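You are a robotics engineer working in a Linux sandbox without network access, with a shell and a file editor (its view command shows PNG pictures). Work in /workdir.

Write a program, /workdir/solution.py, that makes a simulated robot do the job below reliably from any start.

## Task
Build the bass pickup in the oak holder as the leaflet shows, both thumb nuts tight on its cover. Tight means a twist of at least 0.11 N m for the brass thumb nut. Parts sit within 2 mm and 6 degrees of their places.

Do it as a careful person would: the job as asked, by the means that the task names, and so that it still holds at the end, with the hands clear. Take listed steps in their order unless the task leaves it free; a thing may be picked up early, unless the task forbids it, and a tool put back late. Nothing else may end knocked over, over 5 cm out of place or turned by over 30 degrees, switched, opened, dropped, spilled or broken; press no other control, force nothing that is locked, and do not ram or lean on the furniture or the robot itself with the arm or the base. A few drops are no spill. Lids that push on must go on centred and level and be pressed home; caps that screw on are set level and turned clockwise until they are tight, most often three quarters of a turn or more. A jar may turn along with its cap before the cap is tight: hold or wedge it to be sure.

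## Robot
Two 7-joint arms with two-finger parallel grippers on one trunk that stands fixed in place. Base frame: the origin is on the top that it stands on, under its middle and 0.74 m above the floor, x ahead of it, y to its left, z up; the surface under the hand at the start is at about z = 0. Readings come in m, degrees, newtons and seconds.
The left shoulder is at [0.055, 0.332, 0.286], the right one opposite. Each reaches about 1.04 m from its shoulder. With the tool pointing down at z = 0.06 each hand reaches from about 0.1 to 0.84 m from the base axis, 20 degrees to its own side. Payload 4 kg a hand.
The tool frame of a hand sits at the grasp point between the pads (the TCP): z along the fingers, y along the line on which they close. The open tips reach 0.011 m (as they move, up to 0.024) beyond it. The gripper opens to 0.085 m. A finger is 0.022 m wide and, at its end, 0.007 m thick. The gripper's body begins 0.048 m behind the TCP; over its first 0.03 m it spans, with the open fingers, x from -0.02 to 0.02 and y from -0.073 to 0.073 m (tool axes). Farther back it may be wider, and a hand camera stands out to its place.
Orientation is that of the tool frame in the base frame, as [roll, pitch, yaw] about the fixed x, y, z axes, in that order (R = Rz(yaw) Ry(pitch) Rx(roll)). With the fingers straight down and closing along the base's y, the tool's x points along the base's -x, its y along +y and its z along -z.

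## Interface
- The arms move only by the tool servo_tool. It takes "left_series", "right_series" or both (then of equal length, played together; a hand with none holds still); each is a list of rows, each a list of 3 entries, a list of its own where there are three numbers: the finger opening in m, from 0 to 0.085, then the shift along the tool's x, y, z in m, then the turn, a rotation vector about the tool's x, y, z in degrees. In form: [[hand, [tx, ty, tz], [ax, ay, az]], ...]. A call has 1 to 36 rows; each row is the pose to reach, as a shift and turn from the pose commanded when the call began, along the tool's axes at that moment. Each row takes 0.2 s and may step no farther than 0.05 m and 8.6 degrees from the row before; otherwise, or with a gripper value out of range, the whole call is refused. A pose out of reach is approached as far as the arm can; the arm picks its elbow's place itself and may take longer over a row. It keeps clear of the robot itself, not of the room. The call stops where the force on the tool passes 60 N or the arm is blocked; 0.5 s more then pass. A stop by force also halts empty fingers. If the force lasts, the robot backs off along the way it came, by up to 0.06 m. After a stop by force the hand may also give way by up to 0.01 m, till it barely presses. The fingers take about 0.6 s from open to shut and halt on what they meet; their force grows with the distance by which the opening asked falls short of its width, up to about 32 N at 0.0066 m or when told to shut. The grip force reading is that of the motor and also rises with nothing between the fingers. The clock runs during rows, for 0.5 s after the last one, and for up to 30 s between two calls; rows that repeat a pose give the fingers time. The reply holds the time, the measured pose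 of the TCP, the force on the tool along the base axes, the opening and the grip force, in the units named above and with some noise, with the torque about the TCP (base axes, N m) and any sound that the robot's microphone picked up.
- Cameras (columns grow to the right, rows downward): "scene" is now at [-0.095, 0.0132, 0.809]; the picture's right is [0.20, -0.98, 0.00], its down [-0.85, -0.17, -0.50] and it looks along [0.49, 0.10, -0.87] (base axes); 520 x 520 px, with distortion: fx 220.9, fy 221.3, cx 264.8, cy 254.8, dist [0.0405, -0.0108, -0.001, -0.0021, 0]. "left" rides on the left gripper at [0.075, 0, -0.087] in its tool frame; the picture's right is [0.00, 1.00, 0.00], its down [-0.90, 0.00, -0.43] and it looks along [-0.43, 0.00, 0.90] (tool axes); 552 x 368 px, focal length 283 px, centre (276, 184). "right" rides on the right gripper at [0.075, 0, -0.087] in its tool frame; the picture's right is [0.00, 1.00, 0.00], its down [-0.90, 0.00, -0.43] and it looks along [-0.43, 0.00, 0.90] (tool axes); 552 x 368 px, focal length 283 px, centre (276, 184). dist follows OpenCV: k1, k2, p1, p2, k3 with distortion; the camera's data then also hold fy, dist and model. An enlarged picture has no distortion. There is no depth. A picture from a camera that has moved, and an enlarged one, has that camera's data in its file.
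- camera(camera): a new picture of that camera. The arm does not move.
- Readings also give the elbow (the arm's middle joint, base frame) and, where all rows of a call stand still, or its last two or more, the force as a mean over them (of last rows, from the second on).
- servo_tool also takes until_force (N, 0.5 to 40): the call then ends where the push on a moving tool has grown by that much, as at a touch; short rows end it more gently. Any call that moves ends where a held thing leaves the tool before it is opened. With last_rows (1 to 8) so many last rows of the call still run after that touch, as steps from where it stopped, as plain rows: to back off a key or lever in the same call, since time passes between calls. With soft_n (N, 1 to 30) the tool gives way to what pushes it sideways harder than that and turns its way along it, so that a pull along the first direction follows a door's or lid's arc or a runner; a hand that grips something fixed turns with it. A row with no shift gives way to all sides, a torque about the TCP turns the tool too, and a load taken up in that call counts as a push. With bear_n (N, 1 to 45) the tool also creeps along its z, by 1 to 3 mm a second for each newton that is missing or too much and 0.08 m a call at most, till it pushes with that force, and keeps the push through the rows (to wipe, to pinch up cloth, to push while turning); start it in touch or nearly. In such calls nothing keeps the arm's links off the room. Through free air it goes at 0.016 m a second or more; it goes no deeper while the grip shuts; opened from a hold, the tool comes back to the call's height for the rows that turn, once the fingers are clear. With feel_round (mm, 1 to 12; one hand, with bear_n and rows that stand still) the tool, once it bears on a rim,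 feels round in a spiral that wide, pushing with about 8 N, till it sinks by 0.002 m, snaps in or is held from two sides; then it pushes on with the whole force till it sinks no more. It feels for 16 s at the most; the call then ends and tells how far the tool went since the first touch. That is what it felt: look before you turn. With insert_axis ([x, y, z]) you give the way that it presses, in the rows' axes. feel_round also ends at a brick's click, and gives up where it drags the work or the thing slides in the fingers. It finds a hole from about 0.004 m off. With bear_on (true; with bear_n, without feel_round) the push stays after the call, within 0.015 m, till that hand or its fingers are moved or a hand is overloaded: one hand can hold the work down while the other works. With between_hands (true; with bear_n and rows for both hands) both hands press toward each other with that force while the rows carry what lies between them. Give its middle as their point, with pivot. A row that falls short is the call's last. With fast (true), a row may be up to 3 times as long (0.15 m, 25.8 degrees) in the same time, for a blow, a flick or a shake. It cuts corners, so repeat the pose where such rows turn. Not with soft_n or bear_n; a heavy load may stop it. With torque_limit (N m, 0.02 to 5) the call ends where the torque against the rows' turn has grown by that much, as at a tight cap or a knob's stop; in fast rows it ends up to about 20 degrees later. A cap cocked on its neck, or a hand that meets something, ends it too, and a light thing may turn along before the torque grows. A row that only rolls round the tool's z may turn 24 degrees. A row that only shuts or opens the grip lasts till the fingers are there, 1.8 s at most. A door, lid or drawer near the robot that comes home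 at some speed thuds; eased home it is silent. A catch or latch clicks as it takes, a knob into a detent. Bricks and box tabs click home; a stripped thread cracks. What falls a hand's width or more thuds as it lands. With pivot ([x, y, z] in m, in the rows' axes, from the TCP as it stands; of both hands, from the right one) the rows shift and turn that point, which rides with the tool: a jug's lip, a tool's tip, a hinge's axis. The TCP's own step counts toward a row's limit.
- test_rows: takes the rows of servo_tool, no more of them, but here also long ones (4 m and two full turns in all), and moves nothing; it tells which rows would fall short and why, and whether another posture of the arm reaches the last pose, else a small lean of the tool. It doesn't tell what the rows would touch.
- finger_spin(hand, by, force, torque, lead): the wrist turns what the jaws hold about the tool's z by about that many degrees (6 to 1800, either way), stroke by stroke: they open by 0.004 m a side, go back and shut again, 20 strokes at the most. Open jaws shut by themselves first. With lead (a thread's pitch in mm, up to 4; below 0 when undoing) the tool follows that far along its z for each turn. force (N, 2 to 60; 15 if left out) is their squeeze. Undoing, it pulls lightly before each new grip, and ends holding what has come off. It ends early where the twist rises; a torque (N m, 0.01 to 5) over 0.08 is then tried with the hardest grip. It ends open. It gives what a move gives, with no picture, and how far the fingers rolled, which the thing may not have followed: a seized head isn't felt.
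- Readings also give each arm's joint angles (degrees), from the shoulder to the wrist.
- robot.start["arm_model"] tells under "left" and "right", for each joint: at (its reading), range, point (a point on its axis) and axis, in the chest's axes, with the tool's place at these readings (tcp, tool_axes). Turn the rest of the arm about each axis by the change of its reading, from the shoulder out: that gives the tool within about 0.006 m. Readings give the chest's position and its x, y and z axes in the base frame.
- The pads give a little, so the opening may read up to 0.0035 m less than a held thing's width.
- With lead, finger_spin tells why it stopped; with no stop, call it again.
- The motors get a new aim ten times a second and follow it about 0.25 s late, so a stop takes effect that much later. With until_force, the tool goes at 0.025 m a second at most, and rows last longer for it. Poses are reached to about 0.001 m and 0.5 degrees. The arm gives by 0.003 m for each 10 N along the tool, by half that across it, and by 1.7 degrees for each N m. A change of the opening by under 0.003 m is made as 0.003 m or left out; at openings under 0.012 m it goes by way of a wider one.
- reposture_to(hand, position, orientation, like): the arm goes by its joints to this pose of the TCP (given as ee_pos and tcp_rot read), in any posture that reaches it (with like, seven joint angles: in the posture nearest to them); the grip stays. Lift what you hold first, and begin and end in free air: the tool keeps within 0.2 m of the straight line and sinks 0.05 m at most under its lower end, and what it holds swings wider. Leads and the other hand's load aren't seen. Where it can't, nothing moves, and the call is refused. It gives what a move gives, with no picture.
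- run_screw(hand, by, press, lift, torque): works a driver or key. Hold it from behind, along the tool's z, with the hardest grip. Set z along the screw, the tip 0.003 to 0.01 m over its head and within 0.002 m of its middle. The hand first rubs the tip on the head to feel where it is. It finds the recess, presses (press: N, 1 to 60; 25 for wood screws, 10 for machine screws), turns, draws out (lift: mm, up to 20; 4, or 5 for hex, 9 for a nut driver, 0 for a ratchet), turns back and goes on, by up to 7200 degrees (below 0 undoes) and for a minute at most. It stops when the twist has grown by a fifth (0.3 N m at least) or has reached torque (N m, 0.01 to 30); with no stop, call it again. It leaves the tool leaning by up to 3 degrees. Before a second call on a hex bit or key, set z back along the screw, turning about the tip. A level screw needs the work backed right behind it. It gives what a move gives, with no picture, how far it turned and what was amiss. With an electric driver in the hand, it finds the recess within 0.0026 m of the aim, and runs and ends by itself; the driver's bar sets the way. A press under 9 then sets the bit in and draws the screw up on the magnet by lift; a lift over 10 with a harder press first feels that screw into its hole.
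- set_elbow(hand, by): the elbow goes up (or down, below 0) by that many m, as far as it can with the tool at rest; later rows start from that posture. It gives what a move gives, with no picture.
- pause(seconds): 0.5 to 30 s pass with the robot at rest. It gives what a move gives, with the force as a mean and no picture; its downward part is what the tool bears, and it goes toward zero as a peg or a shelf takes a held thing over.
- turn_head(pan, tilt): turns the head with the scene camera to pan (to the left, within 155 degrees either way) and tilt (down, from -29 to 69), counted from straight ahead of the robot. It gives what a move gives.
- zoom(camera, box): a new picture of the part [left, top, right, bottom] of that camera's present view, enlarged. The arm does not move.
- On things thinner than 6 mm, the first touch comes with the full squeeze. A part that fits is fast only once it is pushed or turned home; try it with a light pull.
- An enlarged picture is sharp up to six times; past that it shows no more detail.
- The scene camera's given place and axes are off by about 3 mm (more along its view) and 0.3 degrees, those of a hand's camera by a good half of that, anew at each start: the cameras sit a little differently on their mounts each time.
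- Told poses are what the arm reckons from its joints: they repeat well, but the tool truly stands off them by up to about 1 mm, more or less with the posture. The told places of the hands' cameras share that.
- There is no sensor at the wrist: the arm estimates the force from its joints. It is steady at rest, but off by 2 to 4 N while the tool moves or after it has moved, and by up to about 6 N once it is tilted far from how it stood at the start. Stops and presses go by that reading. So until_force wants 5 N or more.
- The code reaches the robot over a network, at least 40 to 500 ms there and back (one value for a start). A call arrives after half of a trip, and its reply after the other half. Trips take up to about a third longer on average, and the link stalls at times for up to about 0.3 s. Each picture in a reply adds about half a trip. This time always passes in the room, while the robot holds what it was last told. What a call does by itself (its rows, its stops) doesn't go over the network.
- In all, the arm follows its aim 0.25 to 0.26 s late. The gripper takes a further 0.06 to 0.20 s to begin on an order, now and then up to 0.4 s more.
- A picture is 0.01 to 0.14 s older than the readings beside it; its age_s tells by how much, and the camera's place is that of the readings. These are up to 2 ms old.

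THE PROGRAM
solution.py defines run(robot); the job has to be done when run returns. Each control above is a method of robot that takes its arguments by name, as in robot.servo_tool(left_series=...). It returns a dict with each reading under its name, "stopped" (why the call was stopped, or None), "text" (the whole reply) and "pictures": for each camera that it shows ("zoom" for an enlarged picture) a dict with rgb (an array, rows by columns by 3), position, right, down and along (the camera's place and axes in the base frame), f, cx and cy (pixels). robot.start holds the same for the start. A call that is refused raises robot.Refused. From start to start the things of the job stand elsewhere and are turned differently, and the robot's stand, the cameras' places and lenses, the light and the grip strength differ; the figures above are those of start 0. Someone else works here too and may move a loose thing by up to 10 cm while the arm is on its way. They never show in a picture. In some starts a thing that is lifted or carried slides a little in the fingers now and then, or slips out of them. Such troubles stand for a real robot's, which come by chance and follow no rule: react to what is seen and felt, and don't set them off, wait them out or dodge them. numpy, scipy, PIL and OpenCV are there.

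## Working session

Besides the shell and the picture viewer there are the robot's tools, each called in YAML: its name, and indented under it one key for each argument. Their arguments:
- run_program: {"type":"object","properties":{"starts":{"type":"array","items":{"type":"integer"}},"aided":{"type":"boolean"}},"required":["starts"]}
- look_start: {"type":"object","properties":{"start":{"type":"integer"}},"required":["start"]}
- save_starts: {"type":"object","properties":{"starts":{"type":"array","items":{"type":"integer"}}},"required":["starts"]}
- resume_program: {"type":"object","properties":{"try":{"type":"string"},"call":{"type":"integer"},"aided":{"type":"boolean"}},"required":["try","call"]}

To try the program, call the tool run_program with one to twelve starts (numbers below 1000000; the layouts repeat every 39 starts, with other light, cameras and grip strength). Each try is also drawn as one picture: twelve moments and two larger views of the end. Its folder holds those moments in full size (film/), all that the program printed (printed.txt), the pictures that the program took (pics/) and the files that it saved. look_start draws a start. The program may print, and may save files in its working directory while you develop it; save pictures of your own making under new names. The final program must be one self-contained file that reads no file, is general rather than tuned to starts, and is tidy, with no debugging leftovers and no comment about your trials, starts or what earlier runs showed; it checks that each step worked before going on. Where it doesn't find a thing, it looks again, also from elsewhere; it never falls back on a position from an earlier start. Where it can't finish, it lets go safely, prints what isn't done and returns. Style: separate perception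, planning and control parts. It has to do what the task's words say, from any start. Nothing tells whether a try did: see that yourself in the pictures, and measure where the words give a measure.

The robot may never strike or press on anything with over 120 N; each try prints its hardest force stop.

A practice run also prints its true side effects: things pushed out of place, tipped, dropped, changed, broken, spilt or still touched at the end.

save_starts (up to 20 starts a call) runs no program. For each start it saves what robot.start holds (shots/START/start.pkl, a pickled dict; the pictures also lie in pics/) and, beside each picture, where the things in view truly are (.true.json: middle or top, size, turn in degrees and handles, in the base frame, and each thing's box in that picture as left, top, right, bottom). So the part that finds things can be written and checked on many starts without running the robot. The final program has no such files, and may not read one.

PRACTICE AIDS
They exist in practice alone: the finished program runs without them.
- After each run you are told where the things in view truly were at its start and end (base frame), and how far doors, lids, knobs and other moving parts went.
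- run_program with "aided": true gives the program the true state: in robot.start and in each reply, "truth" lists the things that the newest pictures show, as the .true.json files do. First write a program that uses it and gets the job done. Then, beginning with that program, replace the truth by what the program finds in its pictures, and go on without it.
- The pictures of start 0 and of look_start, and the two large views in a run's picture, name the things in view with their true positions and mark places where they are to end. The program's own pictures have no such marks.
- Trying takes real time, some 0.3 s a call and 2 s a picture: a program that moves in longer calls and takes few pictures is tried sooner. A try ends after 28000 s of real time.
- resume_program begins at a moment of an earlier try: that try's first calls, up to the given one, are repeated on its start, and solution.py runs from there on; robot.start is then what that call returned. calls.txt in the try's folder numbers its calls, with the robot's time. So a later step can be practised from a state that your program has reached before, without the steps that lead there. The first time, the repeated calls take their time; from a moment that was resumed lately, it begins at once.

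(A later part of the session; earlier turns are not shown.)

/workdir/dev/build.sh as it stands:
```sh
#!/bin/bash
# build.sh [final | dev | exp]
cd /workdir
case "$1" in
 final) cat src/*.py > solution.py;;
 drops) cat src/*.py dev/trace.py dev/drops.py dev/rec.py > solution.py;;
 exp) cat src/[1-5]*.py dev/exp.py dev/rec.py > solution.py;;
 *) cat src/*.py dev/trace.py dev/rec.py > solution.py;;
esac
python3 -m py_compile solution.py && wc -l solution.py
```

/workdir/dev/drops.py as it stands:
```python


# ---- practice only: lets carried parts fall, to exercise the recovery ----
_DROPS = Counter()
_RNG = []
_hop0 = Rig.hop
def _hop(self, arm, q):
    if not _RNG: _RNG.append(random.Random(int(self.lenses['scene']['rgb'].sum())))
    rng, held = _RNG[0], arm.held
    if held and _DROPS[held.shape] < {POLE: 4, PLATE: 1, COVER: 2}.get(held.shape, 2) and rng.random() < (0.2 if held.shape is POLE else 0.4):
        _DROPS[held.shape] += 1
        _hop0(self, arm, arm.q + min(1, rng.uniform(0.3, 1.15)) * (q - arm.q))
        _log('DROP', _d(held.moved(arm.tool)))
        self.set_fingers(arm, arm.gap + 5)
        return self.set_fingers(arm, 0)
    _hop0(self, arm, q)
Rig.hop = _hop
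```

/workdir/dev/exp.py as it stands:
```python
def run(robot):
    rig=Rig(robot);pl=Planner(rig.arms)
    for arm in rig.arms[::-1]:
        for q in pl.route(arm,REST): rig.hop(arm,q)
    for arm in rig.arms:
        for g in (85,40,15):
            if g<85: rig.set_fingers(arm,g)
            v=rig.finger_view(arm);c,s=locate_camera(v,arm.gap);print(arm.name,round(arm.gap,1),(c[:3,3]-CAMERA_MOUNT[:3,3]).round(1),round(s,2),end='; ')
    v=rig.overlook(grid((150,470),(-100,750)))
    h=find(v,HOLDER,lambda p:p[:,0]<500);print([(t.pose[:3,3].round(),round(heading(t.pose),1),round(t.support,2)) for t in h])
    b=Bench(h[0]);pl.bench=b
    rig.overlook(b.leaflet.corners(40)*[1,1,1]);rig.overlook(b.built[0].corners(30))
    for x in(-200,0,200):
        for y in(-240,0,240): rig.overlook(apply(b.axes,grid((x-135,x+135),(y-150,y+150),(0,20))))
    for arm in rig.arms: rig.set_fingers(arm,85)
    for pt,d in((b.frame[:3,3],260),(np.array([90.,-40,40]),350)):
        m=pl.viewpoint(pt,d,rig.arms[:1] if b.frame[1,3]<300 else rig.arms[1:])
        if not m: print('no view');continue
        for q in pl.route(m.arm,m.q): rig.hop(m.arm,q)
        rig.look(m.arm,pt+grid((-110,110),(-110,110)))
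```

```bash
cd /workdir; cat src/60_job.py
```

```text
# ======================================================================================
# The job
# ======================================================================================

TIGHT = 0.15  # newton metres from which a nut counts as tight; the task asks for 0.11 at least
FIRM = 0.22  # newton metres for the last stroke on a nut; a weak grip slides before that
PITCH = 0.7  # of the studs' thread
STROKES = 36  # twice as many as a nut needs
ATTEMPTS = 80  # steps for each part
PATIENCE = 12  # how often the same setback is borne for one part
MISHAPS = (Setback, ValueError, cv2.error)  # a measurement that breaks down on a poor picture is a setback too


class Job:
    def __init__(self, robot):
        self.rig = Rig(robot)
        self.planner = Planner(self.rig.arms)
        self.arm = self.rig.arms[0]  # the one at work; the other waits at rest
        self.bench = None
        self.tight = set()  # the seats of the nuts that were felt to be tight
        self.unseen = None  # where a part has left the hand and has not been looked at since

    @property
    def arms(self):
        return [self.arm, self.planner.other(self.arm)]

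    # Getting about

    def check_grip(self):
        arm = self.arm
        if arm.held and not arm.grips(arm.held):
            lost, arm.held = arm.held.moved(arm.tool), None
            self.unseen = lost.middle * [1, 1, 0] + [0, 0, 20]
            raise Setback(f'the {lost.shape.name} has slipped out of the fingers')

    def rise(self, slant=(0, 0)):
        """Takes the hand up out of the clutter; an empty one then opens wide, to clear its view."""
        arm = self.arm
        missing = HOVER - hand_height(arm.aim, arm.gap, arm.held)
        if missing > 5:
            self.rig.move(arm, raised(arm.aim, missing, slant), stride=10)
        self.check_grip()
        if not arm.held and arm.asked_gap < WIDE_OPEN:
            self.rig.set_fingers(arm, WIDE_OPEN)

    def travel(self, arm, q):
        if arm is not self.arm:
            self.travel(self.arm, REST)
            self.arm = arm
        for _ in range(4):
            if abs(arm.q - q).max() < 1:
                return
            for posture in self.planner.route(arm, q, arm.held) or ():
                self.rig.hop(arm, posture)
                self.check_grip()
                if abs(arm.q - posture).max() > 12:
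                    break
            else:
                if norm(arm.tool[:3, 3] - arm.kinematics.forward(q)[:3, 3]) < 5:
                    return
        raise Setback(f'the {arm.name} arm has no way to its next place')

    def over(self, move):
        """Whether the arm is near enough to the top of a move to go on without changing its posture."""
        arm = self.arm
        top = move.above(arm.tool[2, 3] - move.tool[2, 3])
        return (move.arm is arm and abs(move.q - arm.q).max() < 25
                and apart(arm.tool, top) < 15 and angle_between(arm.tool, top) < 8)

    def line_up(self, move):
        self.rig.move(self.arm, move.above(self.arm.aim[2, 3] - move.tool[2, 3]), stride=8)

    # Looking

    def get_ready(self):
        """Takes both arms out of the way and finds how their cameras sit."""
        for arm in self.rig.arms[::-1]:
            self.arm = arm
            self.travel(arm, REST)
            for gap in (WIDE_OPEN, 70, 55):
                self.rig.set_fingers(arm, gap)
                camera, support = locate_camera(self.rig.finger_view(arm), arm.gap)
                if support > SURE:
                    arm.camera = camera
                    break
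            else:
                raise Setback(f'the {arm.name} camera does not show the fingers')
            self.rise()

    def find_holder(self):
        for ys in ((-100, 750), (-100, 350), (100, 550), (300, 750), (-500, 0), (-750, -300)):
            seen = find(self.rig.overlook(grid((150, 470), ys)), HOLDER, lambda points: abs(points[:, 0] - 330) < 220)
            for holder in sorted(seen, key=lambda thing: -thing.support):
                holder = settle(self.rig.overlook(holder.corners(30)), holder, 6, 3)
                if holder.support > SURE:
                    return holder
        raise Setback('the holder is not to be seen')

    def survey(self):
        """Maps the work place from the head, then puts the map right by close looks."""
        bench = self.bench = self.planner.bench = Bench(self.find_holder())
        hidden = [thing for thing in (bench.leaflet, bench.pole_block)
                  if not locate(self.rig.overlook(thing.corners(50)), thing)]
        for x, y, _ in grid((-200, 0, 200), (-240, 0, 240)):
            bench.observe(self.rig.overlook(apply(bench.axes, grid((x - 135, x + 135), (y - 150, y + 150), (0, 20)))))
        views = (self.look_at(bench.frame[:3, 3], distance) for distance in (250, 210, 300))
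        if not any(bench.register(view, reach=16) for view in views):
            raise Setback('the holder cannot be measured')
        bench.follow()
        for thing in hidden:
            with contextlib.suppress(Setback):
                locate(self.look_from(thing.middle, 280, thing.corners(50)), thing)

    def look_from(self, point, distance, points, **directions):
        move = self.planner.viewpoint(point, distance, self.arms, **directions)
        if not move:
            raise Setback('a place is out of sight of the hands')
        self.travel(move.arm, move.q)
        return self.rig.look(self.arm, points)

    def look_at(self, point, distance=250):
        return self.look_from(point, distance, point + grid((-110, 110), (-110, 110)))

    def search(self, seat):
        """The loose parts for a seat that have given the least trouble. If none is known, or only such as
        have given much, the hand looks for others, in the likeliest places first."""
        bench = self.bench
        for looks in range(7):
            things = [thing for thing in bench.loose if thing.shape is seat.shape]
            least = min(map(bench.troubles, things), default=None)
            if things and (least < 3 or looks > 1):
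                return [thing for thing in things if bench.troubles(thing) == least]
            with contextlib.suppress(Setback):
                bench.observe(self.look_at(bench.likeliest()))
        self.unseen = bench.target(seat)[:3, 3]  # it may be in its seat after all
        raise Setback(f'no {seat.shape.name} is to be found')

    # Handling

    def next_part(self, seat):
        """The part to go for, and the move if it has one; it may be a neighbour that is in the way."""
        planner, things = self.planner, self.bench.strays or self.search(seat)
        thing, move = planner.fetching(things, seat, self.arms)
        if not move:
            neighbours = [other for thing in things for other in planner.neighbours(thing)]
            thing, move = planner.fetching(neighbours, None, self.arms)
        return thing or random.choice(things), move

    def approach(self, thing, move, seat):
        """Goes to a part, and gives the move for it once a close look has borne it out."""
        for visit in range(3):
            if not move:
                break
            before = replace(thing)
            self.travel(move.arm, move.q)
            self.bench.observe(self.rig.look(self.arm, thing.corners(35)))
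            if thing not in self.bench.loose:
                raise Setback(f'the {thing.shape.name} has gone from its place')
            adapted = self.planner.adapted(move, before, thing)
            _, move = self.planner.fetching([thing], seat, self.arms)
            if move and self.over(move):
                return move
            if adapted and (visit or not move):
                return adapted
        raise Setback(f'the {thing.shape.name} cannot be got at')

    def pick(self, thing, move):
        arm, rig = self.arm, self.rig
        arm.asked_gap = move.gap
        self.line_up(move)
        if rig.lower(arm, move.tool) < 2:
            rig.set_fingers(arm, 0)
            if arm.grips(move.held):
                self.bench.loose.remove(thing)
                arm.held = move.held
            else:
                rig.set_fingers(arm, max(move.gap, arm.gap + RELEASE))
        self.rise(move.slant)
        if not arm.held:
            raise Setback(f'the fingers did not get hold of the {thing.shape.name}')

    def drag(self, thing, move):
        """Draws a part over the bench with the shut fingertips on its top."""
        arm, rig = self.arm, self.rig
        self.bench.failures.append(thing.middle)
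        arm.asked_gap = 0.0
        self.line_up(move)
        self.unseen = thing.middle + move.stroke / 2
        depth = 4 + thing.askew * (thing.top - thing.bottom) / 2
        if rig.lower(arm, raised(move.tool, -depth), force=8, stride=3) < depth + 3:
            rig.move(arm, raised(arm.aim, -2))
            rig.move(arm, shift(*move.stroke) @ arm.aim, stride=3, until_force=24)
            thing.pose = shift(*(arm.tool - move.tool)[:2, 3]) @ thing.pose

    def fetch(self, seat):
        """Picks up a part, or draws it into the open; if that fails, its place is looked at afresh."""
        thing, move = self.next_part(seat)
        try:
            move = self.approach(thing, move, seat)
            (self.pick if move.stroke is None else self.drag)(thing, move)
        except Setback:
            self.bench.forget(thing)
            self.unseen = thing.middle
            raise

    def let_go(self, gap):
        self.rig.set_fingers(self.arm, gap)
        thing, self.arm.held = self.arm.held.moved(self.arm.tool), None
        return thing

    def set_down(self):
        """Leaves the held part on a free spot, to be taken afresh."""
        arm, bench = self.arm, self.bench
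        move = self.planner.setting_down(arm) or self.planner.straight_down(arm)
        self.travel(arm, move.q)
        height = self.rig.lower(arm, raised(move.tool, -2))
        self.check_grip()
        if height > 7:
            bench.doubt[norm(bench.cells - arm.held.moved(move.tool).middle) < 50] = 1
            raise Setback(f'the spot for the {arm.held.shape.name} is taken')
        thing = self.let_go(move.gap)
        if thing.shape.round or thing.lean < 30:
            bench.loose.append(thing.moved(shift(z=-thing.bottom)))
        else:
            self.unseen = thing.middle
            self.rig.move(arm, arm.aim @ shift(z=-35), stride=5)  # it leans on a finger until that is drawn back

    def aim(self, seat):
        """Measures the held part and the pickup in one picture; tells whether the part showed as it should."""
        arm, bench = self.arm, self.bench
        seated = Thing(seat.shape, bench.target(seat))
        view = self.rig.look(arm, np.vstack([seated.corners(25), arm.held.moved(arm.tool).corners(5)]))
        arm.held = measure_held(view, arm.tool, arm.held)
        blockers = arm.held.moved(arm.tool).solids
        view.usable &= view.beside(blockers)
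        if bench.register(view, blockers) and seat.host.host:
            bench.remeasure(view, seat.host)
        return arm.held.support > 0.25

    def bring(self, seat):
        """Takes the held part to above its seat; gives the move into it, or None if this grip has none."""
        arm = self.arm
        for visit in range(4):
            move = self.planner.best(arm, self.planner.placings(arm.held, seat))
            if not move or visit and self.over(move):
                return move
            self.travel(arm, move.q)
            if not self.aim(seat):
                break
        return None

    def insert(self, seat, move):
        """Lowers the held part into its seat, gently; tells whether it went all the way."""
        arm, rig, planner = self.arm, self.rig, self.planner
        self.line_up(move)
        for nudge in ((0, 0), (0, 0), (1, 0), (-1, 0), (0, 0.7), (0, -0.7), (2, 0), (-2, 0)):
            rig.lower(arm, raised(planner.seating(arm.held, seat, arm.tool), seat.entry + 4), stride=8)
            self.check_grip()
            if not self.aim(seat) or not planner.placings(arm.held, seat):
                break
            goal = planner.seating(arm.held, seat, arm.tool) @ shift(*nudge)
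            rig.move(arm, rig.trimmed(arm, raised(goal, seat.entry + 3)))
            stop = planner.release_height(goal, seat)
            for _ in range(2):
                height = stop - 1 + rig.lower(arm, rig.trimmed(arm, raised(goal, stop - 1)), force=6, stride=1)
                self.check_grip()
                if height < stop + seat.slack:
                    return True
                if height > seat.entry - 2:
                    break
            rig.move(arm, raised(arm.aim, max(3, seat.entry + 4 - height)), stride=3)
        return False

    def tighten(self, seat, loosen=0):
        """Screws down the nut on a stud, after some strokes the other way, until it is tight in two strokes running."""
        move = self.planner.screwing(seat, self.arms)
        if not move:
            raise Setback(f'the {seat.name} cannot be got at')
        self.travel(move.arm, move.q)
        arm, rig, bench = self.arm, self.rig, self.bench
        bench.register(rig.look(arm, Thing(NUT, bench.target(seat)).corners(25)))
        self.unseen = bench.target(seat)[:3, 3]
        move.tool[:3, 3] = self.planner.seating(NUT_GRIP, seat, move.tool)[:3, 3]
        arm.asked_gap, stops = move.gap, 0
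        self.line_up(move)
        if rig.lower(arm, move.tool) > 3:
            raise Setback(f'the fingers did not get round the {seat.name}')
        for stroke in [-STROKE] * loosen + [STROKE] * STROKES:
            rig.move(arm, move.tool @ turn(z=-stroke / 2))
            stop = rig.spin(arm, stroke, TIGHT if stops < 2 else FIRM, PITCH)
            if stops == 2:
                return self.tight.add(seat)
            if arm.gap < NUT.width or 'nothing' in stop or 'blocked' in stop:
                break
            stops = stops + 1 if stroke > 0 and 'torque asked' in stop else 0
        raise Setback(f'the {seat.name} did not get tight')

    def place(self, seat):
        """Puts the held part into its seat, or sets it down where it is easier to take or out of the way."""
        move = self.bring(seat)
        if not move:
            return self.set_down()
        self.unseen = self.bench.target(seat)[:3, 3]
        if not self.insert(seat, move):
            self.rise()
            return self.set_down()
        self.let_go(move.gap)
        if seat.shape is NUT:
            self.rise()
            self.tighten(seat)

    def confirm(self, seat):
        """A part counts as seated only once it is seen to be. A long one needs a view from the side for that."""
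        bench = self.bench
        part = Thing(seat.shape, bench.target(seat))
        for swerve in (None, 20) if seat.shape.round else (0, 25):
            if swerve is None:
                view = self.rig.look(self.arm, part.corners(25))
            else:
                azimuths = heading(bench.frame) + swerve + np.array([90, -90])
                view = self.look_from(part.middle, 190, part.corners(15), azimuths=azimuths, slants=(-38, 35, -28))
            bench.register(view, part.solids)
            seen, seated = bench.inspect(view, seat)
            if seated:
                return bench.accept(view, seat)
        seat.pose = None
        if seat.shape is NUT and seen.support > SURE:
            self.tight.discard(seat)
            seat.pose = inverse(bench.frame) @ seen.pose
        elif seat in self.tight:
            bench.accept(view, seat)
        elif seen.support > SURE and not seat.shape.round and possible(seen, bench.built):
            bench.loose.append(seen)

    def review(self, seat):
        """Looks where a part has left the hand: it may be in its seat, on the pickup or on the bench."""
        bench, point = self.bench, self.unseen
        if norm(point - bench.target(seat)[:3, 3]) < 70:
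            self.confirm(seat)
        self.unseen = None
        if seat.pose is None:
            bench.suspect(point)
            bench.observe(self.look_at(point, 210))

    def attempt(self, seat):
        self.rise()
        if self.arm.held:
            self.place(seat)
        elif self.unseen is not None:
            self.review(seat)
        elif seat.pose is None:
            self.fetch(seat)
        else:
            self.tighten(seat, loosen=2)

    def done(self, seat):
        return self.unseen is None and seat.pose is not None and (seat.shape is not NUT or seat in self.tight)

    def build(self):
        for seat in self.bench.seats[1:]:
            setbacks = Counter()
            for _ in range(ATTEMPTS):
                try:
                    self.attempt(seat)
                except MISHAPS as setback:
                    setbacks[str(setback)] += 1
                if self.done(seat) or PATIENCE in setbacks.values():
                    break
            if not self.done(seat):
                trouble = max(setbacks, key=setbacks.get, default='it does not sit right')
                raise Setback(f'the {seat.name} could not be put in: {trouble}')

    def finish(self):
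        """Lets go safely and takes the hand away."""
        arm = self.arm
        with contextlib.suppress(*MISHAPS):
            if arm.held:
                self.rise()
                self.set_down()
        with contextlib.suppress(Setback):
            if arm.held:
                move = self.planner.straight_down(arm)
                self.rig.lower(arm, move.tool)
                self.let_go(move.gap)
            if self.bench:
                self.rise()
            self.travel(arm, REST)

    def undone(self):
        seats = self.bench.seats if self.bench else leaflet_steps()
        return [seat.name for seat in seats if seat.pose is None or seat.shape is NUT and seat not in self.tight]


def run(robot):
    job = Job(robot)
    try:
        job.get_ready()
        job.survey()
        job.build()
    except MISHAPS as reason:
        print(f'Giving up: {reason}.')
    job.finish()
    undone = job.undone()
    print(f'Not done: {", ".join(undone)}.' if undone else 'The pickup is built and both thumb nuts are tight.')
```

```bash
cd /workdir; dev/build.sh final; cp -r src dev/src_045; grep -n "open(\|print(\|import " solution.py; python3 -m pyflakes solution.py 2>&1 | head
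```

```text
2307 solution.py
12:import contextlib
13:import itertools
14:import random
15:from collections import Counter
16:from dataclasses import dataclass, replace
17:from functools import cached_property
19:import cv2
20:import numpy as np
21:from scipy import ndimage
22:from scipy.spatial.transform import Rotation
2304:        print(f'Giving up: {reason}.')
2307:    print(f'Not done: {", ".join(undone)}.' if undone else 'The pickup is built and both thumb nuts are tight.')
python3.13: No module named pyflakes
```

run_program:
  starts: [105,106,107,108,115,152,137,109,110,111,112,114]

```text
start 105: the program ran to its end; ended at 1774 s after 610 calls; force stops 0; side effects: none; picture: runs/045_start105/film.png
truly, at the start (base frame, m): pickup base plate middle [0.21, 0.285, 0.019], turned 58.0 degrees; bar magnet middle [0.129, 0.674, 0.003], turned 105.0 degrees; wound coil middle [0.35, 0.842, 0.007], turned -94.0 degrees; bar magnet middle [0.436, 0.617, 0.003], turned 70.0 degrees; wound coil middle [0.424, 0.78, 0.007], turned -133.0 degrees; steel pole middle [0.404, 0.703, 0.01], turned 13.0 degrees; steel pole middle [0.223, 0.6, 0.01], turned 39.0 degrees; steel pole middle [0.4, 0.875, 0.01], turned -118.0 degrees; steel pole middle [0.065, 0.766, 0.01], turned -142.0 degrees; steel pole middle [0.429, 0.529, 0.01], turned -123.0 degrees; steel pole middle [0.146, 0.754, 0.01], turned 35.0 degrees; steel pole middle [0.259, 0.643, 0.01], turned 106.0 degrees; steel pole middle [0.137, 0.633, 0.016], turned -73.0 degrees; steel pole middle [0.278, 0.606, 0.01], turned -157.0 degrees; steel pole middle [0.339, 0.75, 0.01], turned -111.0 degrees; pickup cover middle [0.326, 0.369, 0.012], turned -97.0 degrees
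truly, at the end (base frame, m): pickup base plate middle [0.334, 0.577, 0.035], turned 90.0 degrees; bar magnet middle [0.322, 0.576, 0.024], turned 91.0 degrees; wound coil middle [0.322, 0.576, 0.035], turned -89.0 degrees; bar magnet middle [0.346, 0.576, 0.024], turned 91.0 degrees; wound coil middle [0.346, 0.576, 0.035], turned -90.0 degrees; steel pole middle [0.345, 0.612, 0.037], turned 12.0 degrees; steel pole middle [0.345, 0.594, 0.037], turned 76.0 degrees; steel pole middle [0.322, 0.576, 0.037], turned 102.0 degrees; steel pole middle [0.322, 0.558, 0.037], turned -168.0 degrees; steel pole middle [0.345, 0.576, 0.037], turned -101.0 degrees; steel pole middle [0.322, 0.54, 0.037], turned 12.0 degrees; steel pole middle [0.346, 0.558, 0.037], turned 97.0 degrees; steel pole middle [0.321, 0.594, 0.037], turned 57.0 degrees; steel pole middle [0.346, 0.54, 0.037], turned 114.0 degrees; steel pole middle [0.321, 0.612, 0.037], turned -100.0 degrees; pickup cover middle [0.334, 0.576, 0.033], turned -90.0 degrees
The pickup is built and both thumb nuts are tight.

start 106: the program ran to its end; ended at 1745 s after 751 calls; force stops 0; side effects: none; picture: runs/045_start106/film.png
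truly, at the start (base frame, m): pickup base plate middle [0.191, -0.21, 0.019], turned 173.0 degrees; bar magnet middle [0.455, 0.019, 0.003], turned 134.0 degrees; wound coil middle [0.373, 0.274, 0.007], turned 4.0 degrees; bar magnet middle [0.431, -0.069, 0.003], turned 147.0 degrees; wound coil middle [0.443, 0.368, 0.007], turned -180.0 degrees; steel pole middle [0.414, 0.078, 0.01], turned 53.0 degrees; steel pole middle [0.234, 0.135, 0.01], turned -12.0 degrees; steel pole middle [0.524, 0.338, 0.01], turned 91.0 degrees; steel pole middle [0.263, 0.017, 0.01], turned -15.0 degrees; steel pole middle [0.422, 0.325, 0.01], turned 109.0 degrees; steel pole middle [0.462, 0.232, 0.01], turned -38.0 degrees; steel pole middle [0.48, 0.082, 0.01], turned -121.0 degrees; steel pole middle [0.396, 0.205, 0.01], turned -137.0 degrees; pickup cover middle [0.339, -0.137, 0.012], turned -84.0 degrees; brass thumb nut middle [0.413, -0.175, 0.006], turned 10.0 degrees; pickup leaflet middle [0.619, 0.065, 0.133], turned -90.0 degrees
truly, at the end (base frame, m): pickup base plate middle [0.335, 0.077, 0.035], turned -90.0 degrees; bar magnet middle [0.323, 0.076, 0.024], turned 90.0 degrees; wound coil middle [0.323, 0.076, 0.035], turned -90.0 degrees; bar magnet middle [0.347, 0.076, 0.024], turned 90.0 degrees; wound coil middle [0.347, 0.076, 0.035], turned 90.0 degrees; steel pole middle [0.347, 0.04, 0.037], turned 100.0 degrees; steel pole middle [0.347, 0.076, 0.037], turned -9.0 degrees; steel pole middle [0.323, 0.058, 0.037], turned 91.0 degrees; steel pole middle [0.347, 0.058, 0.037], turned -2.0 degrees; steel pole middle [0.323, 0.04, 0.037], turned 79.0 degrees; steel pole middle [0.518, 0.182, 0.005], turned -168.0 degrees; steel pole middle [0.347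, 0.094, 0.037], turned -77.0 degrees; steel pole middle [0.347, 0.112, 0.037], turned -142.0 degrees; pickup cover middle [0.34, -0.143, 0.012], turned -85.0 degrees
Giving up: the near pole 5 could not be put in: no pole is to be found.
Not done: near pole 5, cover, right thumb nut, left thumb nut.

start 107: the program ran to its end; ended at 1491 s after 501 calls; force stops 0; side effects: none; picture: runs/045_start107/film.png
truly, at the start (base frame, m): pickup base plate middle [0.073, 0.142, 0.019], turned -164.0 degrees; bar magnet middle [0.391, 0.144, 0.003], turned 41.0 degrees; wound coil middle [0.188, 0.366, 0.007], turned -10.0 degrees; bar magnet middle [0.462, 0.122, 0.003], turned 92.0 degrees; wound coil middle [0.451, 0.317, 0.007], turned -102.0 degrees; steel pole middle [0.407, 0.361, 0.01], turned 161.0 degrees; steel pole middle [0.262, 0.281, 0.01], turned 70.0 degrees; steel pole middle [0.417, 0.453, 0.01], turned -69.0 degrees; steel pole middle [0.458, 0.42, 0.01], turned -26.0 degrees; steel pole middle [0.408, 0.316, 0.01], turned -120.0 degrees; steel pole middle [0.267, 0.32, 0.01], turned -103.0 degrees; steel pole middle [0.398, 0.199, 0.01], turned -79.0 degrees; pickup cover middle [0.27, 0.086, 0.012], turned -73.0 degrees; brass thumb nut middle [0.266, 0.372, 0.006], turned 165.0 degrees; brass thumb nut middle [0.187, 0.24, 0.006], turned 10.0 degrees; burnt valve middle [0.296, -0.151, 0.063], turned -105.0 degrees
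truly, at the end (base frame, m): pickup base plate middle [0.334, 0.277, 0.035], turned 90.0 degrees; bar magnet middle [0.346, 0.277, 0.024], turned -90.0 degrees; wound coil middle [0.322, 0.277, 0.035], turned -90.0 degrees; bar magnet middle [0.322, 0.277, 0.024], turned 90.0 degrees; wound coil middle [0.346, 0.277, 0.035], turned -90.0 degrees; steel pole middle [0.322, 0.241, 0.037], turned 82.0 degrees; steel pole middle [0.322, 0.277, 0.037], turned -101.0 degrees; steel pole middle [0.322, 0.259, 0.037], turned -55.0 degrees; steel pole middle [0.346, 0.277, 0.037], turned -101.0 degrees; steel pole middle [0.322, 0.313, 0.037], turned -140.0 degrees; steel pole middle [0.322, 0.295, 0.037], turned 79.0 degrees; steel pole middle [0.346, 0.313, 0.037], turned -11.0 degrees; steel pole middle [0.346, 0.295, 0.037], turned -11.0 degrees; pickup cover middle [0.334, 0.276, 0.033], turned -90.0 degrees; brass thumb nut middle [0.334, 0.341, 0.051], turned -146.0 degrees; brass thumb nut middle [0.334, 0.213, 0.051], turned -17.0 degrees
The pickup is built and both thumb nuts are tight.

start 108: the program ran to its end; ended at 1294 s after 450 calls; force stops 0; side effects: none; picture: runs/045_start108/film.png
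truly, at the start (base frame, m): pickup base plate middle [0.306, -0.128, 0.019], turned -106.0 degrees; bar magnet middle [0.241, 0.038, 0.003], turned 79.0 degrees; wound coil middle [0.437, 0.356, 0.007], turned -8.0 degrees; bar magnet middle [0.45, 0.044, 0.003], turned -175.0 degrees; wound coil middle [0.438, 0.245, 0.007], turned -113.0 degrees; steel pole middle [0.467, 0.001, 0.01], turned 150.0 degrees; steel pole middle [0.494, 0.197, 0.01], turned -13.0 degrees; steel pole middle [0.387, -0.053, 0.01], turned 51.0 degrees; steel pole middle [0.486, 0.099, 0.01], turned 14.0 degrees; pickup cover middle [0.455, -0.184, 0.012], turned 81.0 degrees; brass thumb nut middle [0.475, 0.156, 0.006], turned 53.0 degrees; pickup leaflet middle [0.618, 0.077, 0.133], turned -90.0 degrees; pole block middle [0.259, 0.292, 0.006], turned -90.0 degrees; burnt valve middle [0.296, -0.351, 0.063], turned -105.0 degrees; output valve middle [0.242, -0.351, 0.063], turned -62.0 degrees; scrap tray middle [0.429, -0.381, 0.015], turned -90.0 degrees
truly, at the end (base frame, m): pickup base plate middle [0.335, 0.077, 0.035], turned -90.0 degrees; wound coil middle [0.323, 0.076, 0.035], turned -90.0 degrees; bar magnet middle [0.323, 0.077, 0.024], turned 91.0 degrees; wound coil middle [0.347, 0.076, 0.035], turned -90.0 degrees; steel pole middle [0.323, 0.094, 0.037], turned -154.0 degrees; steel pole middle [0.346, 0.076, 0.037], turned 136.0 degrees; steel pole middle [0.323, 0.04, 0.037], turned -40.0 degrees; steel pole middle [0.346, 0.112, 0.037], turned -124.0 degrees; steel pole middle [0.323, 0.076, 0.037], turned -147.0 degrees; steel pole middle [0.323, 0.112, 0.037], turned -11.0 degrees; steel pole middle [0.346, 0.094, 0.037], turned 79.0 degrees; pickup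 cover middle [0.335, 0.076, 0.033], turned 90.0 degrees; brass thumb nut middle [0.334, 0.141, 0.051], turned -13.0 degrees; brass thumb nut middle [0.335, 0.013, 0.051], turned 60.0 degrees
The pickup is built and both thumb nuts are tight.

start 115: the program ran to its end; ended at 1483 s after 483 calls; force stops 0; side effects: none; picture: runs/045_start115/film.png
truly, at the start (base frame, m): pickup base plate middle [0.164, 0.003, 0.019], turned 8.0 degrees; bar magnet middle [0.376, -0.029, 0.003], turned -104.0 degrees; wound coil middle [0.361, 0.328, 0.007], turned -81.0 degrees; bar magnet middle [0.431, 0.078, 0.003], turned 66.0 degrees; wound coil middle [0.409, 0.334, 0.007], turned -88.0 degrees; steel pole middle [0.167, 0.365, 0.01], turned -137.0 degrees; steel pole middle [0.484, 0.415, 0.01], turned 114.0 degrees; steel pole middle [0.272, 0.145, 0.01], turned -173.0 degrees; steel pole middle [0.451, 0.263, 0.01], turned -53.0 degrees; steel pole middle [0.461, 0.216, 0.01], turned -57.0 degrees; steel pole middle [0.384, 0.457, 0.01], turned -167.0 degrees; steel pole middle [0.422, 0.238, 0.01], turned 155.0 degrees; steel pole middle [0.182, 0.125, 0.01], turned 34.0 degrees; steel pole middle [0.489, 0.242, 0.01], turned 89.0 degrees; pickup cover middle [0.189, -0.168, 0.012], turned 47.0 degrees; brass thumb nut middle [0.26, -0.071, 0.006], turned -57.0 degrees
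truly, at the end (base frame, m): pickup base plate middle [0.334, 0.127, 0.035], turned -90.0 degrees; bar magnet middle [0.322, 0.126, 0.024], turned -90.0 degrees; wound coil middle [0.346, 0.126, 0.035], turned -90.0 degrees; bar magnet middle [0.346, 0.126, 0.024], turned 90.0 degrees; wound coil middle [0.322, 0.126, 0.035], turned -90.0 degrees; steel pole middle [0.322, 0.162, 0.037], turned 168.0 degrees; steel pole middle [0.321, 0.09, 0.037], turned 79.0 degrees; steel pole middle [0.345, 0.09, 0.037], turned 124.0 degrees; steel pole middle [0.346, 0.144, 0.037], turned -70.0 degrees; steel pole middle [0.322, 0.144, 0.037], turned 79.0 degrees; steel pole middle [0.322, 0.126, 0.037], turned 174.0 degrees; steel pole middle [0.345, 0.108, 0.037], turned 146.0 degrees; steel pole middle [0.321, 0.108, 0.037], turned 101.0 degrees; steel pole middle [0.346, 0.162, 0.037], turned 179.0 degrees; pickup cover middle [0.334, 0.126, 0.033], turned 90.0 degrees; brass thumb nut middle [0.334, 0.191, 0.051], turned -68.0 degrees
The pickup is built and both thumb nuts are tight.

start 152: the program ran to its end; ended at 1308 s after 464 calls; force stops 0; side effects: none; picture: runs/045_start152/film.png
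truly, at the start (base frame, m): pickup base plate middle [0.372, -0.011, 0.019], turned -5.0 degrees; bar magnet middle [0.555, -0.119, 0.003], turned 142.0 degrees; wound coil middle [0.131, 0.195, 0.007], turned 144.0 degrees; bar magnet middle [0.188, 0.054, 0.003], turned 97.0 degrees; wound coil middle [0.371, 0.415, 0.007], turned -130.0 degrees; steel pole middle [0.248, 0.158, 0.01], turned 89.0 degrees; steel pole middle [0.219, 0.283, 0.01], turned 148.0 degrees; steel pole middle [0.578, 0.422, 0.01], turned -106.0 degrees; steel pole middle [0.258, 0.001, 0.01], turned -165.0 degrees; steel pole middle [0.248, 0.267, 0.01], turned 125.0 degrees; steel pole middle [0.264, 0.226, 0.01], turned 65.0 degrees; steel pole middle [0.364, 0.319, 0.01], turned 24.0 degrees; steel pole middle [0.416, 0.295, 0.01], turned -121.0 degrees; steel pole middle [0.333, 0.334, 0.01], turned 17.0 degrees; pickup cover middle [0.429, 0.176, 0.012], turned 98.0 degrees; brass thumb nut middle [0.102, 0.087, 0.006], turned -135.0 degrees
truly, at the end (base frame, m): pickup base plate middle [0.335, 0.177, 0.035], turned 90.0 degrees; wound coil middle [0.323, 0.177, 0.035], turned -90.0 degrees; bar magnet middle [0.347, 0.177, 0.024], turned 91.0 degrees; wound coil middle [0.347, 0.177, 0.035], turned 91.0 degrees; steel pole middle [0.347, 0.159, 0.037], turned 79.0 degrees; steel pole middle [0.322, 0.213, 0.037], turned 125.0 degrees; steel pole middle [0.346, 0.213, 0.037], turned 147.0 degrees; steel pole middle [0.322, 0.195, 0.037], turned -101.0 degrees; steel pole middle [0.346, 0.177, 0.037], turned 106.0 degrees; steel pole middle [0.347, 0.141, 0.037], turned -31.0 degrees; steel pole middle [0.323, 0.159, 0.037], turned -55.0 degrees; steel pole middle [0.346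, 0.195, 0.037], turned -100.0 degrees; steel pole middle [0.323, 0.176, 0.037], turned -10.0 degrees; pickup cover middle [0.335, 0.176, 0.033], turned 90.0 degrees; brass thumb nut middle [0.334, 0.241, 0.051], turned -116.0 degrees; brass thumb nut middle [0.335, 0.113, 0.051], turned 164.0 degrees
The pickup is built and both thumb nuts are tight.

start 137: the program ran to its end; ended at 2159 s after 756 calls; force stops 0; side effects: none; picture: runs/045_start137/film.png
truly, at the start (base frame, m): pickup base plate middle [0.112, -0.082, 0.019], turned -180.0 degrees; bar magnet middle [0.185, 0.225, 0.003], turned -45.0 degrees; wound coil middle [0.047, 0.442, 0.007], turned 127.0 degrees; bar magnet middle [0.384, 0.059, 0.003], turned -49.0 degrees; wound coil middle [0.442, 0.513, 0.007], turned 38.0 degrees; steel pole middle [0.272, 0.535, 0.01], turned 89.0 degrees; steel pole middle [0.391, 0.298, 0.01], turned 85.0 degrees; steel pole middle [0.332, 0.524, 0.01], turned 1.0 degrees; steel pole middle [0.269, 0.058, 0.01], turned -103.0 degrees; steel pole middle [0.34, 0.378, 0.01], turned 6.0 degrees; steel pole middle [0.427, 0.354, 0.01], turned -162.0 degrees; steel pole middle [0.342, 0.277, 0.01], turned -35.0 degrees; pickup cover middle [0.274, -0.051, 0.012], turned 112.0 degrees; brass thumb nut middle [0.359, 0.334, 0.006], turned -159.0 degrees; burnt valve middle [0.246, -0.201, 0.063], turned -105.0 degrees; pickup leaflet middle [0.57, 0.226, 0.133], turned -90.0 degrees
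truly, at the end (base frame, m): pickup base plate middle [0.284, 0.227, 0.035], turned 90.0 degrees; wound coil middle [0.273, 0.226, 0.035], turned 90.0 degrees; wound coil middle [0.297, 0.227, 0.035], turned -90.0 degrees; steel pole middle [0.273, 0.208, 0.037], turned 57.0 degrees; steel pole middle [0.272, 0.244, 0.037], turned 132.0 degrees; steel pole middle [0.297, 0.209, 0.037], turned 79.0 degrees; steel pole middle [0.273, 0.19, 0.037], turned -33.0 degrees; steel pole middle [0.297, 0.227, 0.037], turned -79.0 degrees; steel pole middle [0.272, 0.262, 0.037], turned 125.0 degrees; steel pole middle [0.272, 0.226, 0.037], turned 124.0 degrees; steel pole middle [0.296, 0.263, 0.037], turned -11.0 degrees; steel pole middle [0.297, 0.245, 0.037], turned -124.0 degrees; steel pole middle [0.297, 0.191, 0.037], turned -123.0 degrees; pickup cover middle [0.285, 0.226, 0.033], turned 90.0 degrees; brass thumb nut middle [0.284, 0.163, 0.051], turned 71.0 degrees; brass thumb nut middle [0.284, 0.291, 0.051], turned 138.0 degrees
The pickup is built and both thumb nuts are tight.

start 109: the program ran to its end; ended at 803 s after 295 calls; force stops 0; side effects: none; picture: runs/045_start109/film.png
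truly, at the start (base frame, m): pickup base plate middle [0.215, -0.101, 0.019], turned -101.0 degrees; bar magnet middle [0.411, 0.04, 0.003], turned 66.0 degrees; wound coil middle [0.435, 0.204, 0.007], turned 146.0 degrees; bar magnet middle [0.461, -0.224, 0.003], turned 124.0 degrees; wound coil middle [0.18, 0.109, 0.007], turned -57.0 degrees; steel pole middle [0.362, 0.238, 0.01], turned -166.0 degrees; steel pole middle [0.348, 0.32, 0.01], turned -112.0 degrees; steel pole middle [0.44, 0.364, 0.01], turned -97.0 degrees; steel pole middle [0.416, 0.134, 0.01], turned 7.0 degrees; steel pole middle [0.479, 0.129, 0.01], turned -128.0 degrees; steel pole middle [0.347, 0.284, 0.01], turned 140.0 degrees; steel pole middle [0.38, 0.344, 0.01], turned -136.0 degrees; steel pole middle [0.398, 0.1, 0.01], turned -23.0 degrees; steel pole middle [0.409, 0.343, 0.01], turned -16.0 degrees; pickup cover middle [0.355, -0.137, 0.012], turned 110.0 degrees; brass thumb nut middle [0.388, 0.306, 0.006], turned -155.0 degrees
truly, at the end (base frame, m): pickup base plate middle [0.333, 0.077, 0.035], turned -90.0 degrees; bar magnet middle [0.345, 0.077, 0.024], turned 90.0 degrees; wound coil middle [0.435, 0.204, 0.007], turned 146.0 degrees; bar magnet middle [0.336, -0.259, 0.003], turned -152.0 degrees; wound coil middle [0.18, 0.109, 0.007], turned -57.0 degrees; steel pole middle [0.362, 0.238, 0.01], turned -166.0 degrees; steel pole middle [0.348, 0.32, 0.01], turned -112.0 degrees; steel pole middle [0.44, 0.364, 0.01], turned -97.0 degrees; steel pole middle [0.416, 0.134, 0.01], turned 7.0 degrees; steel pole middle [0.479, 0.129, 0.01], turned -128.0 degrees; steel pole middle [0.347, 0.284, 0.01], turned 140.0 degrees; steel pole middle [0.38,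 0.344, 0.01], turned -136.0 degrees; steel pole middle [0.398, 0.1, 0.01], turned -23.0 degrees; steel pole middle [0.409, 0.343, 0.01], turned -16.0 degrees; pickup cover middle [0.356, -0.136, 0.012], turned 111.0 degrees; brass thumb nut middle [0.388, 0.306, 0.006], turned -155.0 degrees
Giving up: the near magnet could not be put in: the fingers did not get hold of the magnet.
Not done: near magnet, far coil, near coil, far pole 1, far pole 2, far pole 3, far pole 4, far pole 5, near pole 1, near pole 2, near pole 3, near pole 4, near pole 5, cover, right thumb nut, left thumb nut.

start 110: the program ran to its end; ended at 1366 s after 496 calls; force stops 0; side effects: none; picture: runs/045_start110/film.png
truly, at the start (base frame, m): pickup base plate middle [0.18, 0.216, 0.019], turned 71.0 degrees; bar magnet middle [0.425, -0.04, 0.003], turned 96.0 degrees; wound coil middle [0.356, 0.51, 0.007], turned 180.0 degrees; bar magnet middle [0.26, -0.135, 0.003], turned 98.0 degrees; wound coil middle [0.44, 0.32, 0.007], turned 8.0 degrees; steel pole middle [0.353, 0.357, 0.01], turned 135.0 degrees; steel pole middle [0.45, 0.477, 0.01], turned 33.0 degrees; steel pole middle [0.399, 0.13, 0.01], turned 1.0 degrees; steel pole middle [0.307, 0.298, 0.01], turned 120.0 degrees; steel pole middle [0.398, 0.102, 0.01], turned -73.0 degrees; steel pole middle [0.411, 0.242, 0.01], turned -171.0 degrees; steel pole middle [0.45, 0.101, 0.01], turned 14.0 degrees; pickup cover middle [0.348, -0.038, 0.012], turned -76.0 degrees; brass thumb nut middle [0.341, 0.415, 0.006], turned -90.0 degrees; brass thumb nut middle [0.439, 0.205, 0.006], turned 153.0 degrees; pickup leaflet middle [0.617, 0.177, 0.133], turned -89.0 degrees
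truly, at the end (base frame, m): pickup base plate middle [0.334, 0.177, 0.035], turned 90.0 degrees; bar magnet middle [0.346, 0.177, 0.024], turned 91.0 degrees; wound coil middle [0.323, 0.176, 0.035], turned 90.0 degrees; wound coil middle [0.347, 0.176, 0.035], turned -90.0 degrees; steel pole middle [0.322, 0.212, 0.037], turned -33.0 degrees; steel pole middle [0.323, 0.194, 0.037], turned 34.0 degrees; steel pole middle [0.346, 0.212, 0.037], turned 101.0 degrees; steel pole middle [0.323, 0.176, 0.037], turned 12.0 degrees; steel pole middle [0.347, 0.14, 0.037], turned 55.0 degrees; steel pole middle [0.323, 0.158, 0.037], turned 124.0 degrees; steel pole middle [0.347, 0.158, 0.037], turned -8.0 degrees; steel pole middle [0.323, 0.14, 0.037], turned -168.0 degrees; steel pole middle [0.346, 0.176, 0.037], turned 170.0 degrees; steel pole middle [0.346, 0.194, 0.037], turned 78.0 degrees; pickup cover middle [0.335, 0.176, 0.033], turned -90.0 degrees; brass thumb nut middle [0.334, 0.241, 0.051], turned 121.0 degrees
The pickup is built and both thumb nuts are tight.

start 111: the program ran to its end; ended at 1519 s after 488 calls; force stops 0; side effects: none; picture: runs/045_start111/film.png
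truly, at the start (base frame, m): pickup base plate middle [0.288, 0.033, 0.019], turned 53.0 degrees; bar magnet middle [0.239, 0.176, 0.003], turned 23.0 degrees; bar magnet middle [0.478, 0.401, 0.003], turned -78.0 degrees; wound coil middle [0.476, 0.55, 0.007], turned -96.0 degrees; steel pole middle [0.416, 0.545, 0.01], turned 143.0 degrees; steel pole middle [0.324, 0.539, 0.01], turned -18.0 degrees; steel pole middle [0.373, 0.427, 0.01], turned -3.0 degrees; steel pole middle [0.404, 0.39, 0.01], turned -4.0 degrees; steel pole middle [0.459, 0.328, 0.01], turned 8.0 degrees; pickup cover middle [0.445, 0.198, 0.012], turned -68.0 degrees; brass thumb nut middle [0.327, 0.417, 0.006], turned 114.0 degrees; burnt valve middle [0.296, -0.151, 0.063], turned -105.0 degrees; output valve middle [0.242, -0.151, 0.063], turned -62.0 degrees; burnt valve middle [0.296, -0.215, 0.063], turned -55.0 degrees; scrap tray middle [0.429, -0.181, 0.015], turned -90.0 degrees; valve block middle [0.269, -0.183, 0.012], turned -90.0 degrees
truly, at the end (base frame, m): pickup base plate middle [0.334, 0.277, 0.035], turned 90.0 degrees; wound coil middle [0.323, 0.277, 0.035], turned -90.0 degrees; bar magnet middle [0.346, 0.278, 0.024], turned -89.0 degrees; wound coil middle [0.347, 0.277, 0.035], turned -90.0 degrees; steel pole middle [0.323, 0.296, 0.037], turned -168.0 degrees; steel pole middle [0.323, 0.313, 0.037], turned -101.0 degrees; steel pole middle [0.347, 0.314, 0.037], turned 124.0 degrees; steel pole middle [0.347, 0.296, 0.037], turned -54.0 degrees; steel pole middle [0.347, 0.278, 0.037], turned -33.0 degrees; steel pole middle [0.347, 0.242, 0.037], turned -101.0 degrees; steel pole middle [0.323, 0.241, 0.037], turned 34.0 degrees; steel pole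 middle [0.347, 0.26, 0.037], turned -25.0 degrees; steel pole middle [0.323, 0.26, 0.037], turned -168.0 degrees; steel pole middle [0.323, 0.278, 0.037], turned 124.0 degrees; pickup cover middle [0.335, 0.277, 0.033], turned -90.0 degrees; brass thumb nut middle [0.335, 0.213, 0.051], turned -58.0 degrees
The pickup is built and both thumb nuts are tight.

start 112: the program ran to its end; ended at 1379 s after 481 calls; force stops 0; side effects: none; picture: runs/045_start112/film.png
truly, at the start (base frame, m): pickup base plate middle [0.173, -0.224, 0.019], turned -98.0 degrees; bar magnet middle [0.458, 0.041, 0.003], turned -41.0 degrees; wound coil middle [0.375, 0.35, 0.007], turned 124.0 degrees; bar magnet middle [0.398, -0.08, 0.003], turned 59.0 degrees; wound coil middle [0.187, 0.146, 0.007], turned 108.0 degrees; steel pole middle [0.429, 0.209, 0.01], turned -13.0 degrees; steel pole middle [0.475, 0.235, 0.01], turned -127.0 degrees; steel pole middle [0.468, 0.341, 0.01], turned -112.0 degrees; steel pole middle [0.463, 0.132, 0.01], turned -69.0 degrees; steel pole middle [0.485, 0.171, 0.01], turned 35.0 degrees; pickup cover middle [0.154, -0.037, 0.012], turned 160.0 degrees; brass thumb nut middle [0.286, -0.186, 0.006], turned -24.0 degrees; brass thumb nut middle [0.327, -0.146, 0.006], turned -106.0 degrees; pickup leaflet middle [0.614, 0.062, 0.133], turned -89.0 degrees; burnt valve middle [0.296, -0.351, 0.063], turned -105.0 degrees; pole block middle [0.259, 0.292, 0.006], turned -90.0 degrees
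truly, at the end (base frame, m): pickup base plate middle [0.334, 0.077, 0.035], turned -90.0 degrees; bar magnet middle [0.347, 0.077, 0.024], turned -90.0 degrees; wound coil middle [0.347, 0.077, 0.035], turned 90.0 degrees; wound coil middle [0.323, 0.077, 0.035], turned -90.0 degrees; steel pole middle [0.322, 0.094, 0.037], turned -79.0 degrees; steel pole middle [0.347, 0.076, 0.037], turned -11.0 degrees; steel pole middle [0.347, 0.04, 0.037], turned -168.0 degrees; steel pole middle [0.322, 0.077, 0.037], turned 21.0 degrees; steel pole middle [0.322, 0.04, 0.037], turned -101.0 degrees; steel pole middle [0.322, 0.058, 0.037], turned 146.0 degrees; steel pole middle [0.346, 0.058, 0.037], turned -101.0 degrees; steel pole middle [0.346, 0.113, 0.037], turned -55.0 degrees; steel pole middle [0.347, 0.095, 0.037], turned 57.0 degrees; steel pole middle [0.323, 0.112, 0.037], turned 79.0 degrees; pickup cover middle [0.334, 0.076, 0.033], turned 90.0 degrees; brass thumb nut middle [0.334, 0.141, 0.051], turned -77.0 degrees
The pickup is built and both thumb nuts are tight.

start 114: the program ran to its end; ended at 1402 s after 473 calls; force stops 0; side effects: none; picture: runs/045_start114/film.png
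truly, at the start (base frame, m): pickup base plate middle [0.168, -0.155, 0.019], turned 1.0 degrees; bar magnet middle [0.467, 0.093, 0.003], turned 101.0 degrees; wound coil middle [0.342, 0.277, 0.007], turned 109.0 degrees; bar magnet middle [0.547, -0.198, 0.003], turned 77.0 degrees; wound coil middle [0.464, 0.286, 0.007], turned -78.0 degrees; steel pole middle [0.414, 0.323, 0.01], turned -179.0 degrees; steel pole middle [0.516, 0.359, 0.01], turned -83.0 degrees; steel pole middle [0.414, 0.087, 0.01], turned -25.0 degrees; pickup cover middle [0.358, -0.19, 0.012], turned 112.0 degrees; brass thumb nut middle [0.094, 0.153, 0.006], turned -91.0 degrees; pickup leaflet middle [0.604, 0.079, 0.133], turned -92.0 degrees; burnt valve middle [0.296, -0.351, 0.063], turned -105.0 degrees; pole block middle [0.259, 0.292, 0.006], turned -90.0 degrees; scrap tray middle [0.429, -0.381, 0.015], turned -90.0 degrees; output valve middle [0.242, -0.351, 0.063], turned -62.0 degrees; burnt valve middle [0.296, -0.415, 0.063], turned -55.0 degrees
truly, at the end (base frame, m): pickup base plate middle [0.334, 0.078, 0.035], turned 90.0 degrees; bar magnet middle [0.346, 0.077, 0.024], turned 90.0 degrees; wound coil middle [0.346, 0.077, 0.035], turned 90.0 degrees; wound coil middle [0.322, 0.078, 0.035], turned -90.0 degrees; steel pole middle [0.347, 0.114, 0.037], turned -79.0 degrees; steel pole middle [0.322, 0.06, 0.037], turned 168.0 degrees; steel pole middle [0.323, 0.114, 0.037], turned 123.0 degrees; steel pole middle [0.323, 0.096, 0.037], turned -80.0 degrees; steel pole middle [0.323, 0.078, 0.037], turned 78.0 degrees; steel pole middle [0.346, 0.096, 0.037], turned 33.0 degrees; steel pole middle [0.346, 0.06, 0.037], turned -34.0 degrees; steel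 pole middle [0.346, 0.078, 0.037], turned 101.0 degrees; pickup cover middle [0.334, 0.077, 0.033], turned 90.0 degrees; brass thumb nut middle [0.334, 0.142, 0.051], turned 128.0 degrees
The pickup is built and both thumb nuts are tight.
```

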